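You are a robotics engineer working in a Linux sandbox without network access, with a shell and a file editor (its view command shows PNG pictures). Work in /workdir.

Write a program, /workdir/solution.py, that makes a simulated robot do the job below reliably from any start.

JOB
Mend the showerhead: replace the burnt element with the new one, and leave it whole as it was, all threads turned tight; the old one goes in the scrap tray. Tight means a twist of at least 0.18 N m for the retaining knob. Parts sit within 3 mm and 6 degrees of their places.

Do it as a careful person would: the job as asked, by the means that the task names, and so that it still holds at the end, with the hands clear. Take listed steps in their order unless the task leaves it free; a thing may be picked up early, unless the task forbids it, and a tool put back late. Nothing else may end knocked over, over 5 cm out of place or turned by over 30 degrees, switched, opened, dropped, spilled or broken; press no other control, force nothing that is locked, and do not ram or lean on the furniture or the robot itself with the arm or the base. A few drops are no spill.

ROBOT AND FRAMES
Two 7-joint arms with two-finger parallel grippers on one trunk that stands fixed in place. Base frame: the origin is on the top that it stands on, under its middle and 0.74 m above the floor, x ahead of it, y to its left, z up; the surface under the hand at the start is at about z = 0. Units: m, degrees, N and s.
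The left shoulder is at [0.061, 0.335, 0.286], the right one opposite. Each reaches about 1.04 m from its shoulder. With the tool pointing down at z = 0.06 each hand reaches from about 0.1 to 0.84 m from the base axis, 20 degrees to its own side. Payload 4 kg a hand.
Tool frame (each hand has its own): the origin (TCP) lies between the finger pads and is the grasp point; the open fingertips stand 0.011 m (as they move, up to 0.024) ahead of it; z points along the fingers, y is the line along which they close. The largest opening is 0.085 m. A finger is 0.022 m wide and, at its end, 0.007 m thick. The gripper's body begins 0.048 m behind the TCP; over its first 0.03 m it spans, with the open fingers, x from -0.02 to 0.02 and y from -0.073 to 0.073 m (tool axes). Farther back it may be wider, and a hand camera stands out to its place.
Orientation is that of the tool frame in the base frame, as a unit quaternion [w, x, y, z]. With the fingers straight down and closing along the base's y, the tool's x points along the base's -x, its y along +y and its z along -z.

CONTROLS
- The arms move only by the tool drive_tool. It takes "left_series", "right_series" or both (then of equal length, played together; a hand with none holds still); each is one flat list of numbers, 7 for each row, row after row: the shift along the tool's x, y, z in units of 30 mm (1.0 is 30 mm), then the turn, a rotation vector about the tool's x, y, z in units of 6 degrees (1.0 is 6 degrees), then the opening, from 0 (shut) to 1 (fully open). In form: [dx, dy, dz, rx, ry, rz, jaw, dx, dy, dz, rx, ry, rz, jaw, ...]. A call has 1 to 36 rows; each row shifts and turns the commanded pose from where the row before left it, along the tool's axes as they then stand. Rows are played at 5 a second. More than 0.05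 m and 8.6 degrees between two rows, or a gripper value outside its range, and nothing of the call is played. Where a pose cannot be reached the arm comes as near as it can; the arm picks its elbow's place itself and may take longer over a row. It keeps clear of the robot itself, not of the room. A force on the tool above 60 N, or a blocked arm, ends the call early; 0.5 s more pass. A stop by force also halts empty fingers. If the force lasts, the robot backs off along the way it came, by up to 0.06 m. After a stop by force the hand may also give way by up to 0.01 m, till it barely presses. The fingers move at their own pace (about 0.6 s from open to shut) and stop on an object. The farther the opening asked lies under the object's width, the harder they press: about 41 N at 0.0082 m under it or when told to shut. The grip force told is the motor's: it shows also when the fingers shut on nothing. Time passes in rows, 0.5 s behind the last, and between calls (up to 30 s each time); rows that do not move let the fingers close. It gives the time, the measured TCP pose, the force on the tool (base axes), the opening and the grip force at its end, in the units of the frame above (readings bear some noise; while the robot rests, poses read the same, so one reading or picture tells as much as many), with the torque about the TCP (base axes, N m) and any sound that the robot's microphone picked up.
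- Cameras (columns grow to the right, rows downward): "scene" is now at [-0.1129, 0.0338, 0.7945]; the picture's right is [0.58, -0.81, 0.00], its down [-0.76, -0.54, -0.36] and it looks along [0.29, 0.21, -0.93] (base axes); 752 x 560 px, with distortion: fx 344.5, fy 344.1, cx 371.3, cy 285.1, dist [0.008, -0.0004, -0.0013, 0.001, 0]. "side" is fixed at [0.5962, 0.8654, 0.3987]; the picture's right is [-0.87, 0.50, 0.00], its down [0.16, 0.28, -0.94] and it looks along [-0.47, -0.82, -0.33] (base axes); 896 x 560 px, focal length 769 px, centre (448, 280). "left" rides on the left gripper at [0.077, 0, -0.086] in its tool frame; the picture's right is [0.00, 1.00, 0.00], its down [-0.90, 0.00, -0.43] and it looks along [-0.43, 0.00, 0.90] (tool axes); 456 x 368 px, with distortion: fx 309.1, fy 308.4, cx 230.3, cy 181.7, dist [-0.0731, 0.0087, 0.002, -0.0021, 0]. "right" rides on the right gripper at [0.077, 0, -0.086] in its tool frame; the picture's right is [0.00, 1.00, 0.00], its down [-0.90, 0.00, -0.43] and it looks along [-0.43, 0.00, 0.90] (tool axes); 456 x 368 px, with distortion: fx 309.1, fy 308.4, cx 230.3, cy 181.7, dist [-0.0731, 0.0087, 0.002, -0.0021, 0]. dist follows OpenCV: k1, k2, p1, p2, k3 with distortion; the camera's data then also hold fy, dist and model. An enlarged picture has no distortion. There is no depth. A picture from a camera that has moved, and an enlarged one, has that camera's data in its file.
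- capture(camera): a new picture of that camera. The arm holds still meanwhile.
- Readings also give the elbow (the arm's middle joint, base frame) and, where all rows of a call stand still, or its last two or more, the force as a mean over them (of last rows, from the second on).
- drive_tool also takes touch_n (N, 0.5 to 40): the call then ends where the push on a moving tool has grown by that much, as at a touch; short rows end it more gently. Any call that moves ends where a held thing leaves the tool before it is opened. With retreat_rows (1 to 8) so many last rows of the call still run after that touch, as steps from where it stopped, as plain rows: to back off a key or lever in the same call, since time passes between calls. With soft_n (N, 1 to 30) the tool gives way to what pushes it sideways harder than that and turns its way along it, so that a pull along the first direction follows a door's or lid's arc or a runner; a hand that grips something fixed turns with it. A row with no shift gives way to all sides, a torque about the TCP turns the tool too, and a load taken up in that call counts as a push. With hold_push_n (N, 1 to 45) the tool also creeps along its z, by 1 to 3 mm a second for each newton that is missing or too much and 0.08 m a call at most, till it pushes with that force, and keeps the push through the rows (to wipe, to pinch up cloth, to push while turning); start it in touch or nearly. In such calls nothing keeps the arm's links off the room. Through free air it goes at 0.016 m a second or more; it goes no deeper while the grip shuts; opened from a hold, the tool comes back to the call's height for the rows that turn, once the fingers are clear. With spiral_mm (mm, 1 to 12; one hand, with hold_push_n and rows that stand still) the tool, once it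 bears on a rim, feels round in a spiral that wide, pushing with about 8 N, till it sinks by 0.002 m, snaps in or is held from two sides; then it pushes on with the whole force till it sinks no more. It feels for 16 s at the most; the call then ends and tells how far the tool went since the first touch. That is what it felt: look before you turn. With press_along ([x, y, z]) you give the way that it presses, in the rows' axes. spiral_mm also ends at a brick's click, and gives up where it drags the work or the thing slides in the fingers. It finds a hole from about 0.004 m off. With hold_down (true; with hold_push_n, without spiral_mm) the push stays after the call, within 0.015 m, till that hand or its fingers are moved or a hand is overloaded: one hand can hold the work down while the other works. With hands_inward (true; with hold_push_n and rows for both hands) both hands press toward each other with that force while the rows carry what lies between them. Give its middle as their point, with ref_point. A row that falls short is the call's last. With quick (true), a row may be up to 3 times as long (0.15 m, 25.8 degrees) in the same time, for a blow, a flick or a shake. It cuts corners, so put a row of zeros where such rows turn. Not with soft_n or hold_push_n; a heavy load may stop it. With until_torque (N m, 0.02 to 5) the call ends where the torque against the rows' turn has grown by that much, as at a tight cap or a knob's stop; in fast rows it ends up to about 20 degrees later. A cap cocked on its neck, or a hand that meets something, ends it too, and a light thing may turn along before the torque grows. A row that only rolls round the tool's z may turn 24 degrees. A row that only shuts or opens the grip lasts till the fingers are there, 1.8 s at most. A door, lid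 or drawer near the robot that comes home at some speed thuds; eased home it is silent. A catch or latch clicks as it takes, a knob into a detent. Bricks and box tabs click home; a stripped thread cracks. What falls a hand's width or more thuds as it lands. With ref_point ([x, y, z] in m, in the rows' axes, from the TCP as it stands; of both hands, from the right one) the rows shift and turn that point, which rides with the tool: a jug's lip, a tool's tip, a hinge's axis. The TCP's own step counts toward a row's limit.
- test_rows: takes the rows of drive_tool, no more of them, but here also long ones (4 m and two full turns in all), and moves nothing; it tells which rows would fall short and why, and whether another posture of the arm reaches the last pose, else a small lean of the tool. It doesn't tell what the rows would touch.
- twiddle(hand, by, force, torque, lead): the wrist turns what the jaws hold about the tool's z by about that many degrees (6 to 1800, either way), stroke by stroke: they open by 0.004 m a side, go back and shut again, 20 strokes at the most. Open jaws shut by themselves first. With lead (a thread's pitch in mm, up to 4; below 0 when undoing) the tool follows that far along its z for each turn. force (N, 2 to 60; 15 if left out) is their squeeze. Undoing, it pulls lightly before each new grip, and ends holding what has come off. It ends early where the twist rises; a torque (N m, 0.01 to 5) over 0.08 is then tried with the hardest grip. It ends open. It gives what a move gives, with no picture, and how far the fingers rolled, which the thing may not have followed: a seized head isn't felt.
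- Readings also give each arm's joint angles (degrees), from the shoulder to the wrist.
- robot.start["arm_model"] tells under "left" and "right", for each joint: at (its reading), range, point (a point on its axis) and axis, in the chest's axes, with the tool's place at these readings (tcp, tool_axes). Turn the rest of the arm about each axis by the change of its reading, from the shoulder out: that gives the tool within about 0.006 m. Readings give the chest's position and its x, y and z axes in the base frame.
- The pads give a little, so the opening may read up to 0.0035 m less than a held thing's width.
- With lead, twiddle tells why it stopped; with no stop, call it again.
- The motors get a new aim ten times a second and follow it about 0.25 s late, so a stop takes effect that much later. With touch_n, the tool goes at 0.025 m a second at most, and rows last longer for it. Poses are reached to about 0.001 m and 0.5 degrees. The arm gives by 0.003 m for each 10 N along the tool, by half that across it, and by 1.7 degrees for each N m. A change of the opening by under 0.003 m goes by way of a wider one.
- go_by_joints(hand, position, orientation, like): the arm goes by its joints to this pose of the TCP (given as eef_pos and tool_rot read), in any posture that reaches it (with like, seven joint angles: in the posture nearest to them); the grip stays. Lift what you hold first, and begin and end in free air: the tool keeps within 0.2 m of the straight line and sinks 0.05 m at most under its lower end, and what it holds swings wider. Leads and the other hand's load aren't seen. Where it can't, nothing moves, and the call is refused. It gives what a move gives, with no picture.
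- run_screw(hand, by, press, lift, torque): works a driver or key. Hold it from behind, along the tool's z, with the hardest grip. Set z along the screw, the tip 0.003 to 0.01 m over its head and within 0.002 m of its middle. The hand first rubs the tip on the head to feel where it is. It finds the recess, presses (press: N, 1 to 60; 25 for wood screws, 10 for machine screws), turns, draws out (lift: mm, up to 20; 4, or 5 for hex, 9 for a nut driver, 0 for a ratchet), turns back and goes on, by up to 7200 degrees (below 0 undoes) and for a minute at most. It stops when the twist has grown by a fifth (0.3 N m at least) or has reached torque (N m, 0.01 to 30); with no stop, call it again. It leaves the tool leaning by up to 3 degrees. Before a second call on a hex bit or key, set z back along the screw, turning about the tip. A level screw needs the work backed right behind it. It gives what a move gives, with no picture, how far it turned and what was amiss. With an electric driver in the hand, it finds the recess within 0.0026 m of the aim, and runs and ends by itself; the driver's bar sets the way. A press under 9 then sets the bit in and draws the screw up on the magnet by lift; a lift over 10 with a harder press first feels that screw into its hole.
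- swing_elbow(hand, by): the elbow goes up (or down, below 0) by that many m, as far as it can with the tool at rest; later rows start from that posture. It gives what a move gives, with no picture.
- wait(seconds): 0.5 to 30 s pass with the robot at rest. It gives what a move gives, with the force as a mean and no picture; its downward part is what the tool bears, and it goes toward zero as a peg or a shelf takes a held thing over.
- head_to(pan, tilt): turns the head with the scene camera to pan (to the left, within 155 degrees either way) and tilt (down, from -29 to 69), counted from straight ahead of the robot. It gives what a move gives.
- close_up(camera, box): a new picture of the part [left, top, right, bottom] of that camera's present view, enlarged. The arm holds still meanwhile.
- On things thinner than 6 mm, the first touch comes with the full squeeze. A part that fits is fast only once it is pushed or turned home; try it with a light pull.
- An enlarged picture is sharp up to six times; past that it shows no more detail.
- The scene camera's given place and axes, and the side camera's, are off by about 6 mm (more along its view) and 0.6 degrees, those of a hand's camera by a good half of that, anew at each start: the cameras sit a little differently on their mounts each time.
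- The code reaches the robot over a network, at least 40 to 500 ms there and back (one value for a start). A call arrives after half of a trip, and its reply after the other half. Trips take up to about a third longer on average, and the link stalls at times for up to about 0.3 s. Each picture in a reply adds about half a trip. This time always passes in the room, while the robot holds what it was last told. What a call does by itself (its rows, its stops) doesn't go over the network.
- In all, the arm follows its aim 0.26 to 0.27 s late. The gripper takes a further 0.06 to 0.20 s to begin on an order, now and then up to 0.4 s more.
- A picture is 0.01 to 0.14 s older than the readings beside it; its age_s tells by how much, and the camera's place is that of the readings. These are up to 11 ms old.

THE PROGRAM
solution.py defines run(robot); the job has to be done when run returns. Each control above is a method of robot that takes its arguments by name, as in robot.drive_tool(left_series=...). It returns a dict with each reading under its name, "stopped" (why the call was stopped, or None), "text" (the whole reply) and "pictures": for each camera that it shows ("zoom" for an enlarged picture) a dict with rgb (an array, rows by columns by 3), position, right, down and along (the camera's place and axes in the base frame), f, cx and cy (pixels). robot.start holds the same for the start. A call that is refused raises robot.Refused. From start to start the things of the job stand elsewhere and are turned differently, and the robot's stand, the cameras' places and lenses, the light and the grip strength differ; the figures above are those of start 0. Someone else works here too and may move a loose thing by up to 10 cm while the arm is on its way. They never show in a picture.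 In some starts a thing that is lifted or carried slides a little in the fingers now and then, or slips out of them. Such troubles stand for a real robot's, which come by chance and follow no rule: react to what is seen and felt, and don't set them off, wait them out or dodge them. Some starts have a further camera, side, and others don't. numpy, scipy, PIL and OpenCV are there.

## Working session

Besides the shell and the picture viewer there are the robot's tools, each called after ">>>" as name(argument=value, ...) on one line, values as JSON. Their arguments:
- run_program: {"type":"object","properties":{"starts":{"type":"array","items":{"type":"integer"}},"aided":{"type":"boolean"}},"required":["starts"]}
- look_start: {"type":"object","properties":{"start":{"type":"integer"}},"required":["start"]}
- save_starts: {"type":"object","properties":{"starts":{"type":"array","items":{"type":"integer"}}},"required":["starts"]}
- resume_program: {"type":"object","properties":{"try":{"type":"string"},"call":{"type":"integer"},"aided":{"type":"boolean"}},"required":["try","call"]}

Start 0 reads:
time: 0.0
left_eef_pos: [0.4029, 0.4805, 0.2833]
left_tool_rot: [0.0, 0.0, 1.0, 0.0]
left_force: [0.2, -1.2, 1.2]
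left_ft_torque: [0.0, -0.02, -0.01]
left_width: 0.0852
left_gripper_force: 0.1
left_joint angles: [9.7, 12.1, 41.2, 100.1, -8.4, 70.9, -146.3]
left_elbow: [0.1505, 0.3198, 0.6929]
right_eef_pos: [0.3752, 0.0261, 0.3421]
right_tool_rot: [0.0, 0.0, 1.0, 0.0]
right_force: [0.3, -0.2, -0.9]
right_ft_torque: [-0.04, -0.01, 0.01]
right_width: 0.0852
right_gripper_force: 0.1
right_joint angles: [51.3, 22.5, 4.8, 71.6, -1.8, 85.9, 133.2]
right_elbow: [0.1633, -0.2079, 0.6715]
chest position: [0.0001, 0.0, 0.2858]
chest axes: [[1.0, 0.0, 0.0], [0.0, 1.0, 0.0], [0.0, 0.0, 1.0]]
head pan, tilt: [35.7, 68.8]
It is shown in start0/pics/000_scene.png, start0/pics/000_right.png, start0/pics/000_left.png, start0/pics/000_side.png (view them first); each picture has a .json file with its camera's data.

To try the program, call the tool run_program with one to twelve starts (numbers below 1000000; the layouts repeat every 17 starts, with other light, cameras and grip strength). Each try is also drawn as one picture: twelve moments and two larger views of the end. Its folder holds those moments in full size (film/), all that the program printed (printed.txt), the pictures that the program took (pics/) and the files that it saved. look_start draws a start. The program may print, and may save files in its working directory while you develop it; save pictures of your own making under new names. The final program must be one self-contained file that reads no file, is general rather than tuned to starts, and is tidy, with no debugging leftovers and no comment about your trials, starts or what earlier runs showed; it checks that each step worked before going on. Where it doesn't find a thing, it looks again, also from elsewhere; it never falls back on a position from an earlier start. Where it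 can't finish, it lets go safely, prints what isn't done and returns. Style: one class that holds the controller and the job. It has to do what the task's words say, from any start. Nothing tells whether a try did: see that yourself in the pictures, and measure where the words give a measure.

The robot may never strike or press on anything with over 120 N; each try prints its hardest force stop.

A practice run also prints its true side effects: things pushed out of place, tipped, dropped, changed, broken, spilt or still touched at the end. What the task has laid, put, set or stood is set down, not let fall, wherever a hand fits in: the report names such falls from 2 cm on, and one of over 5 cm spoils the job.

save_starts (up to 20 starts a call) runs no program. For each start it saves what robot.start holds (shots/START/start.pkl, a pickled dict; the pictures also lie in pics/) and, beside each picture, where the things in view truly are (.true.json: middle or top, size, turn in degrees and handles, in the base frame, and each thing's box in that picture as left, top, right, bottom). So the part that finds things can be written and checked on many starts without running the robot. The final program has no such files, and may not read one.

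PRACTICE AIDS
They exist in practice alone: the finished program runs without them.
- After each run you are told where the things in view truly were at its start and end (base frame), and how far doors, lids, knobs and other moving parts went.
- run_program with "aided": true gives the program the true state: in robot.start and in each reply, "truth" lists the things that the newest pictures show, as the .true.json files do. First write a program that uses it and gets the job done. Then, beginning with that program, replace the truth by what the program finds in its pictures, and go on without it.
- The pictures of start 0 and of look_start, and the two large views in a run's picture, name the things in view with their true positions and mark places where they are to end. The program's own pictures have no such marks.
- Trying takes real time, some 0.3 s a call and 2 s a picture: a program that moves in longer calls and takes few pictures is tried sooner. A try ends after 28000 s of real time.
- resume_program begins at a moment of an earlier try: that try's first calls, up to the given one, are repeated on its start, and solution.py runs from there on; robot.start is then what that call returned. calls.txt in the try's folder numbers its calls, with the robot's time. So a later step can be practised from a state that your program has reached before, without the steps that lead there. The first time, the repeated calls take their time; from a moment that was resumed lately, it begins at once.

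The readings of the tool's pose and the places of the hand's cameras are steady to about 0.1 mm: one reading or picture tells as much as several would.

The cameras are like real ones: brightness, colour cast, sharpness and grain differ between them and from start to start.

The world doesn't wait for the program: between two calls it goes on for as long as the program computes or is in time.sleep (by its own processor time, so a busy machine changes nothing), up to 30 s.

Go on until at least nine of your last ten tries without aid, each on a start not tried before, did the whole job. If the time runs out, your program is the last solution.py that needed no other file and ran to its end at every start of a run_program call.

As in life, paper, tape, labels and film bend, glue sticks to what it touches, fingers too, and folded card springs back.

```bash
cd /workdir; ls -laR . | head -60; cat start0/pics/*.json; nproc; free -g; python3 -c "import cv2, scipy, numpy; print(cv2.__version__, scipy.__version__, numpy.__version__)"; pip list 2>/dev/null
```

```text
.:
total 16
drwxr-xr-x  4 agent agent 4096 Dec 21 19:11 .
drwxr-xr-x 22 root  root  4096 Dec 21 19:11 ..
drwxr-xr-x  2 agent agent 4096 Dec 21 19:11 pics
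drwxr-xr-x  3 agent agent 4096 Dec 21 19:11 start0

./pics:
total 8
drwxr-xr-x 2 agent agent 4096 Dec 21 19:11 .
drwxr-xr-x 4 agent agent 4096 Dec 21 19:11 ..

./start0:
total 12
drwxr-xr-x 3 agent agent 4096 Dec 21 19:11 .
drwxr-xr-x 4 agent agent 4096 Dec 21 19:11 ..
drwxr-xr-x 2 agent agent 4096 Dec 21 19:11 pics

./start0/pics:
total 1756
drwxr-xr-x 2 agent agent   4096 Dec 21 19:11 .
drwxr-xr-x 3 agent agent   4096 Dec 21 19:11 ..
-rw-r--r-- 1 agent agent    269 Jan  1  1970 000_left.json
-rw-r--r-- 1 agent agent 244238 Jan  1  1970 000_left.png
-rw-r--r-- 1 agent agent    275 Jan  1  1970 000_right.json
-rw-r--r-- 1 agent agent 223863 Jan  1  1970 000_right.png
-rw-r--r-- 1 agent agent    275 Jan  1  1970 000_scene.json
-rw-r--r-- 1 agent agent 569603 Jan  1  1970 000_scene.png
-rw-r--r-- 1 agent agent    196 Jan  1  1970 000_side.json
-rw-r--r-- 1 agent agent 727164 Jan  1  1970 000_side.png
{"position": [0.3265, 0.4793, 0.3694], "right": [0.0002, 1.0, -0.0006], "down": [0.9024, 0.0, 0.431], "along": [0.431, -0.0006, -0.9024], "f": 309.1, "cx": 230.3, "cy": 181.7, "fy": 308.4, "dist": [-0.0731, 0.0087, 0.002, -0.0021, 0], "model": "radial", "age_s": 0.037}{"position": [0.2985, 0.0255, 0.4275], "right": [0.0004, 1.0, -0.0004], "down": [0.9025, -0.0002, 0.4308], "along": [0.4308, -0.0004, -0.9025], "f": 309.1, "cx": 230.3, "cy": 181.7, "fy": 308.4, "dist": [-0.0731, 0.0087, 0.002, -0.0021, 0], "model": "radial", "age_s": 0.049}{"position": [-0.1129, 0.0338, 0.7945], "right": [0.5829, -0.8125, 0.0], "down": [-0.7573, -0.5433, -0.3624], "along": [0.2944, 0.2112, -0.932], "f": 344.5, "cx": 371.3, "cy": 285.1, "fy": 344.1, "dist": [0.008, -0.0004, -0.0013, 0.001, 0], "model": "radial", "age_s": 0.052}{"position": [0.5962, 0.8654, 0.3987], "right": [-0.866, 0.5001, 0.0],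 "down": [0.1636, 0.2833, -0.945], "along": [-0.4726, -0.8183, -0.3271], "f": 769.3, "cx": 448.0, "cy": 280.0, "age_s": 0.028}2
               total        used        free      shared  buff/cache   available
Mem:               3           0           3           0           0           3
Swap:              0           0           0
4.12.0 1.16.1 2.3.5
```

View /workdir/start0/pics/000_scene.png

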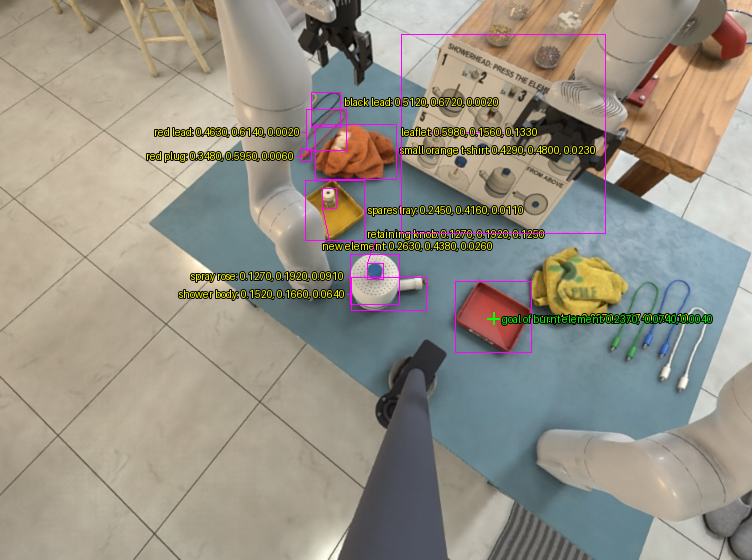

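View /workdir/start0/pics/000_right.png

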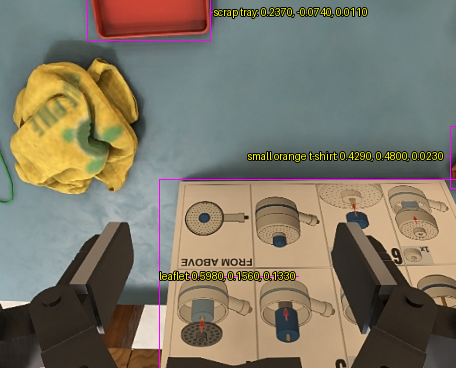

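View /workdir/start0/pics/000_left.png

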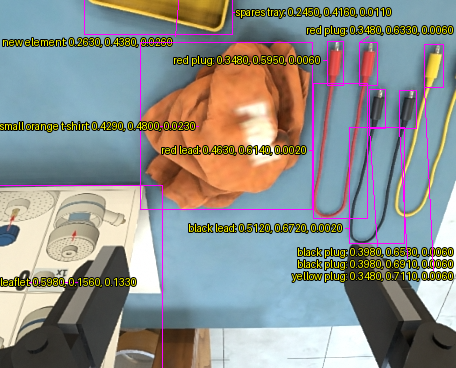

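View /workdir/start0/pics/000_side.png

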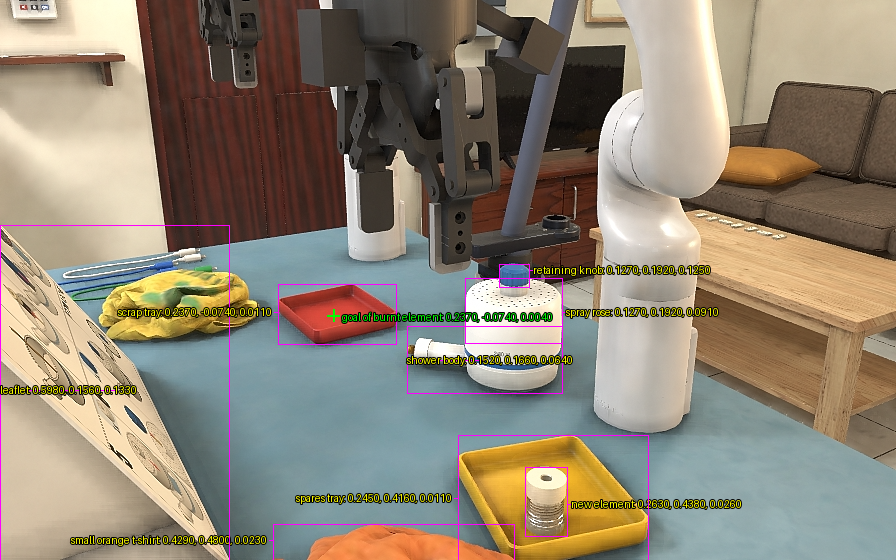

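>>> save_starts(starts=[0,1,2,3,4,5,6,7,8,9,10,11,12,13,14,15,16])

```text
shots/0: start.pkl, pics/000_scene.true.json, pics/000_right.true.json, pics/000_left.true.json, pics/000_side.true.json
shots/1: start.pkl, pics/000_scene.true.json, pics/000_right.true.json, pics/000_left.true.json, pics/000_side.true.json
shots/2: start.pkl, pics/000_scene.true.json, pics/000_right.true.json, pics/000_left.true.json, pics/000_side.true.json
shots/3: start.pkl, pics/000_scene.true.json, pics/000_right.true.json, pics/000_left.true.json, pics/000_side.true.json
shots/4: start.pkl, pics/000_scene.true.json, pics/000_right.true.json, pics/000_left.true.json, pics/000_side.true.json
shots/5: start.pkl, pics/000_scene.true.json, pics/000_right.true.json, pics/000_left.true.json, pics/000_side.true.json
shots/6: start.pkl, pics/000_scene.true.json, pics/000_right.true.json, pics/000_left.true.json, pics/000_side.true.json
shots/7: start.pkl, pics/000_scene.true.json, pics/000_right.true.json, pics/000_left.true.json, pics/000_side.true.json
shots/8: start.pkl, pics/000_scene.true.json, pics/000_right.true.json, pics/000_left.true.json, pics/000_side.true.json
shots/9: start.pkl, pics/000_scene.true.json, pics/000_right.true.json, pics/000_left.true.json, pics/000_side.true.json
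shots/10: start.pkl, pics/000_scene.true.json, pics/000_right.true.json, pics/000_left.true.json, pics/000_side.true.json
shots/11: start.pkl, pics/000_scene.true.json, pics/000_right.true.json, pics/000_left.true.json, pics/000_side.true.json
shots/12: start.pkl, pics/000_scene.true.json, pics/000_right.true.json, pics/000_left.true.json, pics/000_side.true.json
shots/13: start.pkl, pics/000_scene.true.json, pics/000_right.true.json, pics/000_left.true.json, pics/000_side.true.json
shots/14: start.pkl, pics/000_scene.true.json, pics/000_right.true.json, pics/000_left.true.json, pics/000_side.true.json
shots/15: start.pkl, pics/000_scene.true.json, pics/000_right.true.json, pics/000_left.true.json, pics/000_side.true.json
shots/16: start.pkl, pics/000_scene.true.json, pics/000_right.true.json, pics/000_left.true.json, pics/000_side.true.json
```

```bash
cd /workdir; ls -R shots/0; cat shots/0/pics/000_scene.true.json; echo; python3 -c "
import pickle
s=pickle.load(open('shots/0/start.pkl','rb'))
for k,v in s.items():
    if k=='pictures':
        for c,p in v.items(): print(c,{a:(b if a!='rgb' else b.shape) for a,b in p.items()})
    else: print(k,repr(v))
"
```

```text
shots/0:
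pics
start.pkl

shots/0/pics:
000_left.json
000_left.png
000_left.true.json
000_right.json
000_right.png
000_right.true.json
000_scene.json
000_scene.png
000_scene.true.json
000_side.json
000_side.png
000_side.true.json
{"time_s": 0.0, "things": [{"name": "shower body", "centre": [0.152, 0.166, 0.064], "size": [0.182, 0.11, 0.128], "yaw": 133.0, "tilt": 0, "foot_top_z": [0.0, 0.128], "box": [351, 277, 426, 310]}, {"name": "spray rose", "centre": [0.127, 0.192, 0.091], "size": [0.11, 0.11, 0.05], "yaw": 133.0, "tilt": 0, "foot_top_z": [0.066, 0.116], "box": [350, 254, 399, 304]}, {"name": "new element", "centre": [0.263, 0.438, 0.026], "size": [0.032, 0.032, 0.044], "yaw": -4.0, "tilt": 0, "foot_top_z": [0.004, 0.048], "box": [322, 188, 336, 208]}, {"name": "retaining knob", "centre": [0.127, 0.192, 0.125], "size": [0.032, 0.032, 0.018], "yaw": 133.0, "tilt": 0, "foot_top_z": [0.116, 0.134], "box": [367, 263, 383, 279]}, {"name": "shower scrap", "top": [0.237, -0.074, 0.004], "size": [0.134, 0.114], "yaw": -88.0}, {"name": "small orange t-shirt", "centre": [0.429, 0.48, 0.023], "corners": [[0.458, 0.563, 0.01], [0.328, 0.539, 0.007], [0.416, 0.371, 0.002], [0.526, 0.425, 0.016]], "top_z": 0.064, "box": [315, 124, 396, 179]}, {"name": "red plug", "centre": [0.348, 0.595, 0.006], "size": [0.012, 0.012, 0.046], "yaw": 55.0, "tilt": 90, "foot_top_z": [0.0, 0.012], "box": [300, 149, 311, 160]}, {"name": "red lead", "centre": [0.463, 0.614, 0.002], "corners": [[0.545, 0.627, 0.002], [0.369, 0.633, 0.006], [0.369, 0.595, 0.006], [0.546, 0.6, 0.002]], "top_z": 0.006, "box": [306, 109, 346, 150]}, {"name": "red plug", "centre": [0.348, 0.633, 0.006], "size": [0.012, 0.012, 0.046], "yaw": -84.0, "tilt": 90, "foot_top_z": [0.0, 0.013]}, {"name": "spares tray", "centre": [0.245, 0.416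, 0.011], "size": [0.14, 0.12, 0.022], "yaw": -103.0, "tilt": 0, "foot_top_z": [0.0, 0.022], "box": [305, 180, 364, 240]}, {"name": "black plug", "centre": [0.398, 0.653, 0.006], "size": [0.012, 0.012, 0.046], "yaw": -75.0, "tilt": 90, "foot_top_z": [0.0, 0.012]}, {"name": "black plug", "centre": [0.398, 0.691, 0.006], "size": [0.012, 0.012, 0.046], "yaw": -70.0, "tilt": 90, "foot_top_z": [0.0, 0.012]}, {"name": "black lead", "centre": [0.512, 0.672, 0.002], "corners": [[0.592, 0.683, 0.002], [0.419, 0.691, 0.006], [0.419, 0.653, 0.006], [0.59, 0.658, 0.002]], "top_z": 0.006, "box": [311, 92, 340, 127]}, {"name": "leaflet", "centre": [0.598, 0.156, 0.133], "size": [0.42, 0.193, 0.265], "yaw": -89.0, "tilt": 0, "foot_top_z": [0.0, 0.265], "box": [401, 34, 605, 233]}, {"name": "yellow plug", "centre": [0.348, 0.711, 0.006], "size": [0.012, 0.012, 0.046], "yaw": 69.0, "tilt": 90, "foot_top_z": [0.0, 0.012]}, {"name": "scrap tray", "centre": [0.237, -0.074, 0.011], "size": [0.14, 0.12, 0.022], "yaw": -88.0, "tilt": 0, "foot_top_z": [0.0, 0.022], "box": [455, 281, 531, 352]}]}
stopped None
text 'time: 0.0\nleft_eef_pos: [0.4029, 0.4805, 0.2833]\nleft_tool_rot: [0.0, 0.0, 1.0, 0.0]\nleft_force: [0.2, -1.2, 1.2]\nleft_ft_torque: [0.0, -0.02, -0.01]\nleft_width: 0.0852\nleft_gripper_force: 0.1\nleft_joint angles: [9.7, 12.1, 41.2, 100.1, -8.4, 70.9, -146.3]\nleft_elbow: [0.1505, 0.3198, 0.6929]\nright_eef_pos: [0.3752, 0.0261, 0.3421]\nright_tool_rot: [0.0, 0.0, 1.0, 0.0]\nright_force: [0.3, -0.2, -0.9]\nright_ft_torque: [-0.04, -0.01, 0.01]\nright_width: 0.0852\nright_gripper_force: 0.1\nright_joint angles: [51.3, 22.5, 4.8, 71.6, -1.8, 85.9, 133.2]\nright_elbow: [0.1633, -0.2079, 0.6715]\nchest position: [0.0001, 0.0, 0.2858]\nchest axes: [[1.0, 0.0, 0.0], [0.0, 1.0, 0.0], [0.0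, 0.0, 1.0]]\nhead pan, tilt: [35.7, 68.8]'
time 0.0
left_eef_pos [0.4029, 0.4805, 0.2833]
left_tool_rot [0.0, 0.0, 1.0, 0.0]
left_force [0.2, -1.2, 1.2]
left_ft_torque [0.0, -0.02, -0.01]
left_width 0.0852
left_gripper_force 0.1
left_joint angles [9.7, 12.1, 41.2, 100.1, -8.4, 70.9, -146.3]
left_elbow [0.1505, 0.3198, 0.6929]
right_eef_pos [0.3752, 0.0261, 0.3421]
right_tool_rot [0.0, 0.0, 1.0, 0.0]
right_force [0.3, -0.2, -0.9]
right_ft_torque [-0.04, -0.01, 0.01]
right_width 0.0852
right_gripper_force 0.1
right_joint angles [51.3, 22.5, 4.8, 71.6, -1.8, 85.9, 133.2]
right_elbow [0.1633, -0.2079, 0.6715]
chest position [0.0001, 0.0, 0.2858]
chest axes [[1.0, 0.0, 0.0], [0.0, 1.0, 0.0], [0.0, 0.0, 1.0]]
head pan, tilt [35.7, 68.8]
scene {'position': array([-0.1129,  0.0338,  0.7945]), 'right': array([ 0.5829, -0.8125,  0.    ]), 'down': array([-0.7573, -0.5433, -0.3624]), 'along': array([ 0.2944,  0.2112, -0.932 ]), 'f': 344.5, 'cx': 371.3, 'cy': 285.1, 'fy': 344.1, 'dist': array([ 0.008 , -0.0004, -0.0013,  0.001 ,  0.    ]), 'model': 'radial', 'age_s': 0.052, 'rgb': (560, 752, 3)}
right {'position': array([0.2985, 0.0255, 0.4275]), 'right': array([ 4.e-04,  1.e+00, -4.e-04]), 'down': array([ 9.025e-01, -2.000e-04,  4.308e-01]), 'along': array([ 4.308e-01, -4.000e-04, -9.025e-01]), 'f': 309.1, 'cx': 230.3, 'cy': 181.7, 'fy': 308.4, 'dist': array([-0.0731,  0.0087,  0.002 , -0.0021,  0.    ]), 'model': 'radial', 'age_s': 0.049, 'rgb': (368, 456, 3)}
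left {'position': array([0.3265, 0.4793, 0.3694]), 'right': array([ 2.e-04,  1.e+00, -6.e-04]), 'down': array([0.9024, 0.    , 0.431 ]), 'along': array([ 4.310e-01, -6.000e-04, -9.024e-01]), 'f': 309.1, 'cx': 230.3, 'cy': 181.7, 'fy': 308.4, 'dist': array([-0.0731,  0.0087,  0.002 , -0.0021,  0.    ]), 'model': 'radial', 'age_s': 0.037, 'rgb': (368, 456, 3)}
side {'position': array([0.5962, 0.8654, 0.3987]), 'right': array([-0.866 ,  0.5001,  0.    ]), 'down': array([ 0.1636,  0.2833, -0.945 ]), 'along': array([-0.4726, -0.8183, -0.3271]), 'f': 769.3, 'cx': 448.0, 'cy': 280.0, 'age_s': 0.028, 'rgb': (560, 896, 3)}
arm_model {'left': {'at': [9.65, 12.09, 41.22, 100.1, -8.41, 70.94, -146.31], 'range': [[-175.0, 175.0], [-126.0, 126.0], [-175.0, 175.0], [2.0, 145.0], [-175.0, 175.0], [-117.0, 117.0], [-175.0, 175.0]], 'point': [[0.06, 0.33, -0.1283], [0.0609, 0.3353, 0.0], [0.1054, 0.3342, 0.2057], [0.1521, 0.3214, 0.4106], [0.3193, 0.4253, 0.3416], [0.4027, 0.4807, 0.307], [0.4028, 0.4805, 0.1396]], 'axis': [[0.0, 0.0, -1.0], [0.1677, 0.9858, 0.0], [0.2065, -0.0351, 0.9778], [-0.5091, 0.8495, 0.1381], [0.7864, 0.5244, -0.3265], [-0.5548, 0.832, -0.0001], [0.0, -0.0001, -1.0]], 'slides': [False, False, False, False, False, False, False], 'tcp': [0.4028, 0.4805, -0.0025], 'tool_axes': [[-1.0, -0.0001, 0.0], [-0.0001, 1.0, -0.0001], [0.0, -0.0001, -1.0]]}, 'right': {'at': [51.31, 22.54, 4.8, 71.62, -1.85, 85.9, 133.24], 'range': [[-175.0, 175.0], [-126.0, 126.0], [-175.0, 175.0], [2.0, 145.0], [-175.0, 175.0], [-117.0, 117.0], [-175.0, 175.0]], 'point': [[0.06, -0.33, -0.1283], [0.0642, -0.3334, 0.0], [0.1196, -0.2744, 0.1943], [0.1653, -0.2071, 0.3885], [0.3031, -0.0513, 0.3734], [0.3754, 0.0258, 0.3658], [0.3753, 0.0259, 0.1984]], 'axis': [[0.0, 0.0, 1.0], [-0.7806, 0.6251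, 0.0], [-0.2396, -0.2992, -0.9236], [-0.7296, 0.6831, -0.032], [-0.6834, -0.7265, 0.0713], [-0.7284, 0.6852, 0.0001], [0.0, -0.0002, 1.0]], 'slides': [False, False, False, False, False, False, False], 'tcp': [0.3753, 0.026, 0.0563], 'tool_axes': [[-1.0, 0.0001, 0.0], [0.0001, 1.0, 0.0002], [0.0, 0.0002, -1.0]]}}
```

```bash
cd /workdir; python3 -c "
import json,pickle,glob
for i in range(17):
    s=pickle.load(open(f'shots/{i}/start.pkl','rb'))
    print('---',i,list(s['pictures']),s['left_eef_pos'],s['right_eef_pos'],s['head pan, tilt'],s['chest position'], s['pictures']['scene']['position'])
    seen={}
    for f in glob.glob(f'shots/{i}/pics/*.true.json'):
        d=json.load(open(f))
        if isinstance(d,dict): d=d.get('things',d)
        for t in d: seen[t['name']]=t
    for n,t in seen.items():
        if any(w in n for w in ['element','tray','shower','rose','knob','leaflet']): print('  ',{k:v for k,v in t.items() if k!='box'})
    print('  others:',[n for n in seen if not any(w in n for w in ['element','tray','shower','rose','knob','leaflet'])])
"
```

```text
--- 0 ['scene', 'right', 'left', 'side'] [0.4029, 0.4805, 0.2833] [0.3752, 0.0261, 0.3421] [35.7, 68.8] [0.0001, 0.0, 0.2858] [-0.1129  0.0338  0.7945]
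   {'name': 'shower body', 'centre': [0.152, 0.166, 0.064], 'size': [0.182, 0.11, 0.128], 'yaw': 133.0, 'tilt': 0, 'foot_top_z': [0.0, 0.128]}
   {'name': 'spray rose', 'centre': [0.127, 0.192, 0.091], 'size': [0.11, 0.11, 0.05], 'yaw': 133.0, 'tilt': 0, 'foot_top_z': [0.066, 0.116]}
   {'name': 'new element', 'centre': [0.263, 0.438, 0.026], 'size': [0.032, 0.032, 0.044], 'yaw': -4.0, 'tilt': 0, 'foot_top_z': [0.004, 0.048]}
   {'name': 'retaining knob', 'centre': [0.127, 0.192, 0.125], 'size': [0.032, 0.032, 0.018], 'yaw': 133.0, 'tilt': 0, 'foot_top_z': [0.116, 0.134]}
   {'name': 'shower scrap', 'top': [0.237, -0.074, 0.004], 'size': [0.134, 0.114], 'yaw': -88.0}
   {'name': 'spares tray', 'centre': [0.245, 0.416, 0.011], 'size': [0.14, 0.12, 0.022], 'yaw': -103.0, 'tilt': 0, 'foot_top_z': [0.0, 0.022]}
   {'name': 'leaflet', 'centre': [0.598, 0.156, 0.133], 'size': [0.42, 0.193, 0.265], 'yaw': -89.0, 'tilt': 0, 'foot_top_z': [0.0, 0.265]}
   {'name': 'scrap tray', 'centre': [0.237, -0.074, 0.011], 'size': [0.14, 0.12, 0.022], 'yaw': -88.0, 'tilt': 0, 'foot_top_z': [0.0, 0.022]}
  others: ['small orange t-shirt', 'red plug', 'red lead', 'black plug', 'black lead', 'yellow plug']Traceback (most recent call last):
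  File "<string>", line 5, in <module>
    print('---',i,list(s['pictures']),s['left_eef_pos'],s['right_eef_pos'],s['head pan, tilt'],s['chest position'], s['pictures']['scene']['position'])
                                                                           ~^^^^^^^^^^^^^^^^^^
KeyError: 'head pan, tilt'
```

```bash
cd /workdir; python3 -c "
import json,pickle,glob
for i in range(17):
    s=pickle.load(open(f'shots/{i}/start.pkl','rb'))
    print('---',i,list(s['pictures']),s.get('left_eef_pos'),s.get('right_eef_pos'),s.get('head pan, tilt'),s.get('chest position'), s['pictures']['scene']['position'], s['pictures']['scene']['rgb'].shape, s['pictures']['scene']['f'])
    if i==1: print(s['text'])
    seen={}
    for f in glob.glob(f'shots/{i}/pics/*.true.json'):
        d=json.load(open(f))
        if isinstance(d,dict): d=d.get('things',d)
        for t in d: seen[t['name']]=t
    for n,t in sorted(seen.items()):
        if any(w in n for w in ['element','tray','body','rose','knob','leaflet']): print('  ',n,t.get('centre'),t.get('size'),t.get('yaw'))
    print('  others:',[n for n in seen if not any(w in n for w in ['element','tray','shower','rose','knob','leaflet'])])
"
```

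```text
--- 0 ['scene', 'right', 'left', 'side'] [0.4029, 0.4805, 0.2833] [0.3752, 0.0261, 0.3421] [35.7, 68.8] [0.0001, 0.0, 0.2858] [-0.1129  0.0338  0.7945] (560, 752, 3) 344.5
   leaflet [0.598, 0.156, 0.133] [0.42, 0.193, 0.265] -89.0
   new element [0.263, 0.438, 0.026] [0.032, 0.032, 0.044] -4.0
   retaining knob [0.127, 0.192, 0.125] [0.032, 0.032, 0.018] 133.0
   scrap tray [0.237, -0.074, 0.011] [0.14, 0.12, 0.022] -88.0
   shower body [0.152, 0.166, 0.064] [0.182, 0.11, 0.128] 133.0
   spares tray [0.245, 0.416, 0.011] [0.14, 0.12, 0.022] -103.0
   spray rose [0.127, 0.192, 0.091] [0.11, 0.11, 0.05] 133.0
  others: ['small orange t-shirt', 'red plug', 'red lead', 'black plug', 'black lead', 'yellow plug']
--- 1 ['scene', 'right', 'left', 'side'] [0.4585, 0.0347, 0.3629] [0.4187, -0.3471, 0.2727] None [-0.0003, 0.0001, 0.2857] [-0.1938 -0.8011  1.0317] (560, 752, 3) 756.8
time: 0.0
left_eef_pos: [0.4585, 0.0347, 0.3629]
left_tool_rot: [0.0, 0.0, 1.0, 0.0]
left_force: [-0.1, 0.0, -0.2]
left_ft_torque: [0.01, 0.04, -0.01]
left_width: 0.085
left_gripper_force: 0.0
left_joint angles: [33.8, 25.8, -4.5, 63.0, 2.0, 91.3, 142.1]
left_elbow: [0.2171, 0.2353, 0.6685]
right_eef_pos: [0.4187, -0.3471, 0.2727]
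right_tool_rot: [0.001, 0.001, 1.0, 0.0]
right_force: [0.9, 0.7, -0.1]
right_ft_torque: [0.01, -0.02, 0.0]
right_width: 0.0851
right_gripper_force: 0.0
right_joint angles: [118.2, -43.7, 78.9, 104.5, 42.8, 86.9, 133.8]
right_elbow: [0.2044, -0.5761, 0.5961]
chest position: [-0.0003, 0.0001, 0.2857]
chest axes: [[1.0, 0.0, 0.0], [0.0, 1.0, 0.0], [0.0, 0.0, 1.0]]
   leaflet [0.58, -0.007, 0.133] [0.42, 0.193, 0.265] -90.0
   new element [0.162, 0.221, 0.026] [0.032, 0.032, 0.044] -37.0
   retaining knob [0.248, -0.07, 0.125] [0.032, 0.032, 0.018] -150.0
   scrap tray [0.188, -0.278, 0.011] [0.14, 0.12, 0.022] -89.0
   shower body [0.279, -0.052, 0.064] [0.182, 0.11, 0.128] -150.0
   spray rose [0.248, -0.07, 0.091] [0.11, 0.11, 0.05] -150.0
  others: ['small yellow t-shirt', 'green lead', 'green plug', 'blue plug', 'blue lead', 'white plug', 'small orange t-shirt']
--- 2 ['scene', 'right', 'left', 'side'] [0.539, 0.0698, 0.2892] [0.4641, -0.4926, 0.2606] None [0.0001, 0.0, 0.2855] [-0.1477  0.3113  0.8901] (560, 752, 3) 500.5
   leaflet [0.563, -0.154, 0.133] [0.42, 0.193, 0.265] -89.0
   new element [0.204, 0.25, 0.022] [0.032, 0.032, 0.044] 43.0
   retaining knob [0.226, -0.117, 0.125] [0.032, 0.032, 0.018] -146.0
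   shower body [0.255, -0.097, 0.064] [0.182, 0.11, 0.128] -146.0
   spray rose [0.226, -0.117, 0.091] [0.11, 0.11, 0.05] -146.0
  others: ['small yellow t-shirt', 'green lead', 'blue lead', 'blue plug', 'green plug', 'small orange t-shirt', 'maize cup', 'white plug']
--- 3 ['scene', 'right', 'left', 'side'] [0.383, 0.4557, 0.3307] [0.3756, 0.0245, 0.2828] None [-0.0, -0.0, 0.2859] [ 0.2505 -0.594   0.6215] (560, 752, 3) 678.9
   leaflet [0.592, 0.078, 0.133] [0.42, 0.193, 0.265] -72.0
   new element [0.217, 0.225, 0.022] [0.032, 0.032, 0.044] 133.0
   retaining knob [0.175, 0.098, 0.125] [0.032, 0.032, 0.018] -164.0
   scrap tray [0.257, -0.089, 0.011] [0.14, 0.12, 0.022] -106.0
   shower body [0.209, 0.107, 0.064] [0.182, 0.11, 0.128] -164.0
   spares tray [0.249, 0.356, 0.011] [0.14, 0.12, 0.022] -101.0
   spray rose [0.175, 0.098, 0.091] [0.11, 0.11, 0.05] -164.0
  others: ['small orange t-shirt', 'red plug', 'red lead', 'black plug', 'small yellow t-shirt', 'yellow plug']
--- 4 ['scene', 'right', 'left', 'side'] [0.4561, 0.057, 0.2593] [0.4673, -0.499, 0.2863] None [-0.0, -0.0001, 0.2858] [-0.0646  0.3155  0.8563] (560, 752, 3) 526.2
   leaflet [0.576, -0.139, 0.133] [0.42, 0.193, 0.265] -93.0
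   new element [0.237, 0.16, 0.026] [0.032, 0.032, 0.044] -145.0
   retaining knob [0.28, -0.103, 0.125] [0.032, 0.032, 0.018] -155.0
   shower body [0.313, -0.088, 0.064] [0.182, 0.11, 0.128] -155.0
   spares tray [0.204, 0.119, 0.011] [0.14, 0.12, 0.022] -87.0
   spray rose [0.28, -0.103, 0.091] [0.11, 0.11, 0.05] -155.0
  others: ['small yellow t-shirt', 'small orange t-shirt', 'green lead', 'blue lead', 'blue plug', 'green plug', 'white plug']
--- 5 ['scene', 'right', 'left', 'side'] [0.4561, 0.5248, 0.3228] [0.3688, 0.074, 0.3194] None [-0.0001, -0.0001, 0.2858] [1.2447 1.0601 1.1306] (560, 752, 3) 756.8
   leaflet [0.655, 0.089, 0.133] [0.42, 0.193, 0.265] -90.0
   new element [0.266, 0.512, 0.022] [0.032, 0.032, 0.044] -116.0
   retaining knob [0.117, 0.172, 0.125] [0.032, 0.032, 0.018] 157.0
   scrap tray [0.245, -0.078, 0.011] [0.14, 0.12, 0.022] -91.0
   shower body [0.15, 0.158, 0.064] [0.182, 0.11, 0.128] 157.0
   spray rose [0.117, 0.172, 0.091] [0.11, 0.11, 0.05] 157.0
  others: ['small orange t-shirt', 'red lead', 'red plug', 'black plug', 'black lead', 'yellow lead', 'yellow plug']
--- 6 ['scene', 'right', 'left', 'side'] [0.3988, 0.2289, 0.3421] [0.3633, -0.0976, 0.353] None [0.0, 0.0, 0.2856] [-0.209   0.3803  0.8661] (560, 752, 3) 521.4
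   leaflet [0.538, -0.034, 0.133] [0.42, 0.193, 0.265] -89.0
   new element [0.056, 0.24, 0.022] [0.032, 0.032, 0.044] 126.0
   retaining knob [0.148, 0.007, 0.125] [0.032, 0.032, 0.018] -161.0
   scrap tray [0.211, -0.191, 0.011] [0.14, 0.12, 0.022] -94.0
   shower body [0.182, 0.018, 0.064] [0.182, 0.11, 0.128] -161.0
   spares tray [0.219, 0.229, 0.011] [0.14, 0.12, 0.022] -84.0
   spray rose [0.148, 0.007, 0.091] [0.11, 0.11, 0.05] -161.0
  others: ['small orange t-shirt', 'red plug', 'red lead', 'small yellow t-shirt', 'black plug']
--- 7 ['scene', 'right', 'left', 'side'] [0.457, -0.0507, 0.3629] [0.3787, -0.4623, 0.3518] None [-0.0001, 0.0, 0.2856] [ 0.095  -0.8726  0.609 ] (560, 752, 3) 722.5
   leaflet [0.603, -0.088, 0.133] [0.42, 0.193, 0.265] -88.0
   new element [0.203, 0.141, 0.026] [0.032, 0.032, 0.044] 161.0
   retaining knob [0.208, -0.115, 0.125] [0.032, 0.032, 0.018] -133.0
   scrap tray [0.226, -0.293, 0.011] [0.14, 0.12, 0.022] -84.0
   shower body [0.232, -0.089, 0.064] [0.182, 0.11, 0.128] -133.0
   spray rose [0.208, -0.115, 0.091] [0.11, 0.11, 0.05] -133.0
  others: ['small yellow t-shirt', 'green plug', 'green lead', 'blue plug', 'blue lead', 'white plug', 'small orange t-shirt']
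--- 8 ['scene', 'right', 'left', 'side'] [0.4687, 0.2747, 0.3533] [0.415, -0.198, 0.3491] None [-0.0001, 0.0001, 0.2856] [0.199  0.7246 0.6178] (560, 752, 3) 623.3
   leaflet [0.643, -0.044, 0.133] [0.42, 0.193, 0.265] -95.0
   new element [0.158, 0.154, 0.022] [0.032, 0.032, 0.044] 157.0
   retaining knob [0.196, 0.029, 0.125] [0.032, 0.032, 0.018] 147.0
   scrap tray [0.255, -0.2, 0.011] [0.14, 0.12, 0.022] -97.0
   shower body [0.226, 0.009, 0.064] [0.182, 0.11, 0.128] 147.0
   spares tray [0.267, 0.231, 0.011] [0.14, 0.12, 0.022] -88.0
   spray rose [0.196, 0.029, 0.091] [0.11, 0.11, 0.05] 147.0
  others: ['small orange t-shirt', 'small yellow t-shirt', 'red lead', 'red plug', 'black plug', 'black lead']
--- 9 ['scene', 'right', 'left', 'side'] [0.4408, 0.4368, 0.3063] [0.3762, 0.0008, 0.2671] None [0.0, 0.0001, 0.2858] [ 0.0239 -0.7039  0.6229] (560, 752, 3) 643.8
   leaflet [0.593, -0.008, 0.133] [0.42, 0.193, 0.265] -91.0
   new element [0.26, 0.016, 0.022] [0.032, 0.032, 0.044] -167.0
   retaining knob [0.062, 0.128, 0.125] [0.032, 0.032, 0.018] 179.0
   scrap tray [0.177, -0.184, 0.011] [0.14, 0.12, 0.022] -77.0
   shower body [0.098, 0.127, 0.064] [0.182, 0.11, 0.128] 179.0
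   spray rose [0.062, 0.128, 0.091] [0.11, 0.11, 0.05] 179.0
  others: ['small orange t-shirt', 'red lead', 'black lead', 'black plug', 'red plug', 'yellow lead', 'yellow plug']
--- 10 ['scene', 'right', 'left', 'side'] [0.4573, 0.0483, 0.3629] [0.3859, -0.3823, 0.3291] None [0.0001, -0.0001, 0.2858] [0.8836 0.6937 0.7493] (560, 752, 3) 756.8
   leaflet [0.596, -0.058, 0.133] [0.42, 0.193, 0.265] -92.0
   new element [0.208, 0.161, 0.026] [0.032, 0.032, 0.044] -27.0
   retaining knob [0.187, -0.067, 0.125] [0.032, 0.032, 0.018] -158.0
   scrap tray [0.25, -0.256, 0.011] [0.14, 0.12, 0.022] -89.0
   shower body [0.22, -0.053, 0.064] [0.182, 0.11, 0.128] -158.0
   spray rose [0.187, -0.067, 0.091] [0.11, 0.11, 0.05] -158.0
  others: ['small yellow t-shirt', 'green plug', 'green lead', 'blue plug', 'small orange t-shirt', 'blue lead', 'white plug']
--- 11 ['scene', 'right', 'left', 'side'] [0.372, -0.0558, 0.3474] [0.3858, -0.4965, 0.3226] None [-0.0001, 0.0, 0.2859] [-0.2072  0.3849  0.6511] (560, 752, 3) 650.7
   leaflet [0.539, -0.156, 0.133] [0.42, 0.193, 0.265] -87.0
   new element [0.159, 0.086, 0.026] [0.032, 0.032, 0.044] -135.0
   retaining knob [0.192, -0.121, 0.125] [0.032, 0.032, 0.018] -162.0
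   scrap tray [0.207, -0.305, 0.011] [0.14, 0.12, 0.022] -97.0
   shower body [0.226, -0.109, 0.064] [0.182, 0.11, 0.128] -162.0
   spares tray [0.186, 0.116, 0.011] [0.14, 0.12, 0.022] -83.0
   spray rose [0.192, -0.121, 0.091] [0.11, 0.11, 0.05] -162.0
  others: ['small yellow t-shirt', 'green lead', 'green plug', 'blue plug', 'blue lead', 'white plug']
--- 12 ['scene', 'right', 'left', 'side'] [0.543, 0.0246, 0.2795] [0.4116, -0.5099, 0.3246] None [0.0002, -0.0001, 0.2857] [ 1.1855 -0.5595  0.943 ] (560, 752, 3) 756.8
   leaflet [0.649, -0.048, 0.133] [0.42, 0.193, 0.265] -94.0
   new element [0.222, 0.055, 0.022] [0.032, 0.032, 0.044] 6.0
   retaining knob [0.176, -0.087, 0.125] [0.032, 0.032, 0.018] -176.0
   shower body [0.212, -0.084, 0.064] [0.182, 0.11, 0.128] -176.0
   spray rose [0.176, -0.087, 0.091] [0.11, 0.11, 0.05] -176.0
  others: ['small yellow t-shirt', 'green plug', 'green lead', 'blue plug', 'blue lead', 'white plug', 'small orange t-shirt', 'bean cup']
--- 13 ['scene', 'right', 'left', 'side'] [0.4049, 0.5591, 0.3509] [0.3707, 0.064, 0.2765] None [0.0001, -0.0001, 0.2856] [-0.1441 -0.1959  0.9124] (560, 752, 3) 498.1
   leaflet [0.603, 0.036, 0.133] [0.42, 0.193, 0.265] -88.0
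   new element [0.171, 0.287, 0.026] [0.032, 0.032, 0.044] -170.0
   retaining knob [0.183, 0.16, 0.125] [0.032, 0.032, 0.018] 168.0
   scrap tray [0.204, -0.115, 0.011] [0.14, 0.12, 0.022] -86.0
   shower body [0.219, 0.152, 0.064] [0.182, 0.11, 0.128] 168.0
   spray rose [0.183, 0.16, 0.091] [0.11, 0.11, 0.05] 168.0
  others: ['red lead', 'black plug', 'small orange t-shirt', 'black lead', 'red plug', 'yellow lead', 'yellow plug']
--- 14 ['scene', 'right', 'left', 'side'] [0.4572, 0.2942, 0.355] [0.4402, -0.1329, 0.2998] None [0.0, 0.0002, 0.2858] [0.8633 0.0647 0.7389] (560, 752, 3) 639.4
   leaflet [0.585, 0.012, 0.133] [0.42, 0.193, 0.265] -95.0
   new element [0.036, 0.171, 0.022] [0.032, 0.032, 0.044] -125.0
   retaining knob [0.19, 0.048, 0.125] [0.032, 0.032, 0.018] 145.0
   scrap tray [0.192, -0.237, 0.011] [0.14, 0.12, 0.022] -92.0
   shower body [0.219, 0.027, 0.064] [0.182, 0.11, 0.128] 145.0
   spares tray [0.215, 0.217, 0.011] [0.14, 0.12, 0.022] -89.0
   spray rose [0.19, 0.048, 0.091] [0.11, 0.11, 0.05] 145.0
  others: ['small orange t-shirt', 'small yellow t-shirt', 'red lead', 'red plug', 'black lead', 'black plug']
--- 15 ['scene', 'right', 'left', 'side'] [0.4245, 0.4615, 0.3467] [0.3729, 0.0511, 0.305] None [0.0002, -0.0001, 0.2856] [ 0.5042 -0.2865  0.8973] (560, 752, 3) 719.3
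   leaflet [0.614, 0.096, 0.133] [0.42, 0.193, 0.265] -90.0
   new element [0.139, 0.234, 0.022] [0.032, 0.032, 0.044] 94.0
   retaining knob [0.14, 0.093, 0.125] [0.032, 0.032, 0.018] -163.0
   scrap tray [0.246, -0.134, 0.011] [0.14, 0.12, 0.022] -86.0
   shower body [0.174, 0.104, 0.064] [0.182, 0.11, 0.128] -163.0
   spares tray [0.262, 0.317, 0.011] [0.14, 0.12, 0.022] -76.0
   spray rose [0.14, 0.093, 0.091] [0.11, 0.11, 0.05] -163.0
  others: ['small orange t-shirt', 'red plug', 'red lead', 'black plug', 'black lead', 'yellow plug']
--- 16 ['scene', 'right', 'left', 'side'] [0.4278, 0.5526, 0.3317] [0.3749, 0.0301, 0.3428] None [0.0, -0.0001, 0.2859] [-0.0075  0.9393  0.6686] (560, 752, 3) 676.6
   leaflet [0.632, 0.001, 0.133] [0.42, 0.193, 0.265] -93.0
   new element [0.293, 0.352, 0.026] [0.032, 0.032, 0.044] -31.0
   retaining knob [0.168, 0.19, 0.125] [0.032, 0.032, 0.018] 172.0
   scrap tray [0.234, -0.086, 0.011] [0.14, 0.12, 0.022] -78.0
   shower body [0.203, 0.185, 0.064] [0.182, 0.11, 0.128] 172.0
   spray rose [0.168, 0.19, 0.091] [0.11, 0.11, 0.05] 172.0
  others: ['small orange t-shirt', 'red lead', 'red plug', 'black plug', 'black lead', 'yellow plug', 'yellow lead']
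```

```bash
cd /workdir; mkdir -p v; cat > sheet.py <<'E'
import sys,cv2,numpy as np
def sheet(files,out,cols,w=None,labels=None):
    ims=[cv2.imread(f) if isinstance(f,str) else f for f in files]
    w=w or ims[0].shape[1]
    ims=[cv2.resize(i,(w,int(i.shape[0]*w/i.shape[1])),interpolation=cv2.INTER_AREA if w<i.shape[1] else cv2.INTER_CUBIC) for i in ims]
    h=max(i.shape[0] for i in ims)
    rows=(len(ims)+cols-1)//cols
    S=np.zeros((rows*h,cols*w,3),np.uint8)
    for k,i in enumerate(ims):
        r,c=divmod(k,cols)
        S[r*h:r*h+i.shape[0],c*w:c*w+w]=i
        l=labels[k] if labels else (files[k] if isinstance(files[k],str) else str(k))
        cv2.putText(S,str(l)[-40:],(c*w+4,r*h+16),0,0.5,(0,0,0),3);cv2.putText(S,str(l)[-40:],(c*w+4,r*h+16),0,0.5,(0,255,255),1)
    cv2.imwrite(out,S)
if __name__=='__main__':
    sheet(sys.argv[4:],sys.argv[1],int(sys.argv[2]),int(sys.argv[3]))
E
python3 sheet.py v/a.png 3 620 shots/{0,1,2,3,4,5,6,7,8}/pics/000_scene.png; python3 sheet.py v/b.png 3 620 shots/{9,10,11,12,13,14,15,16}/pics/000_scene.png
```

```text
(no output)
```

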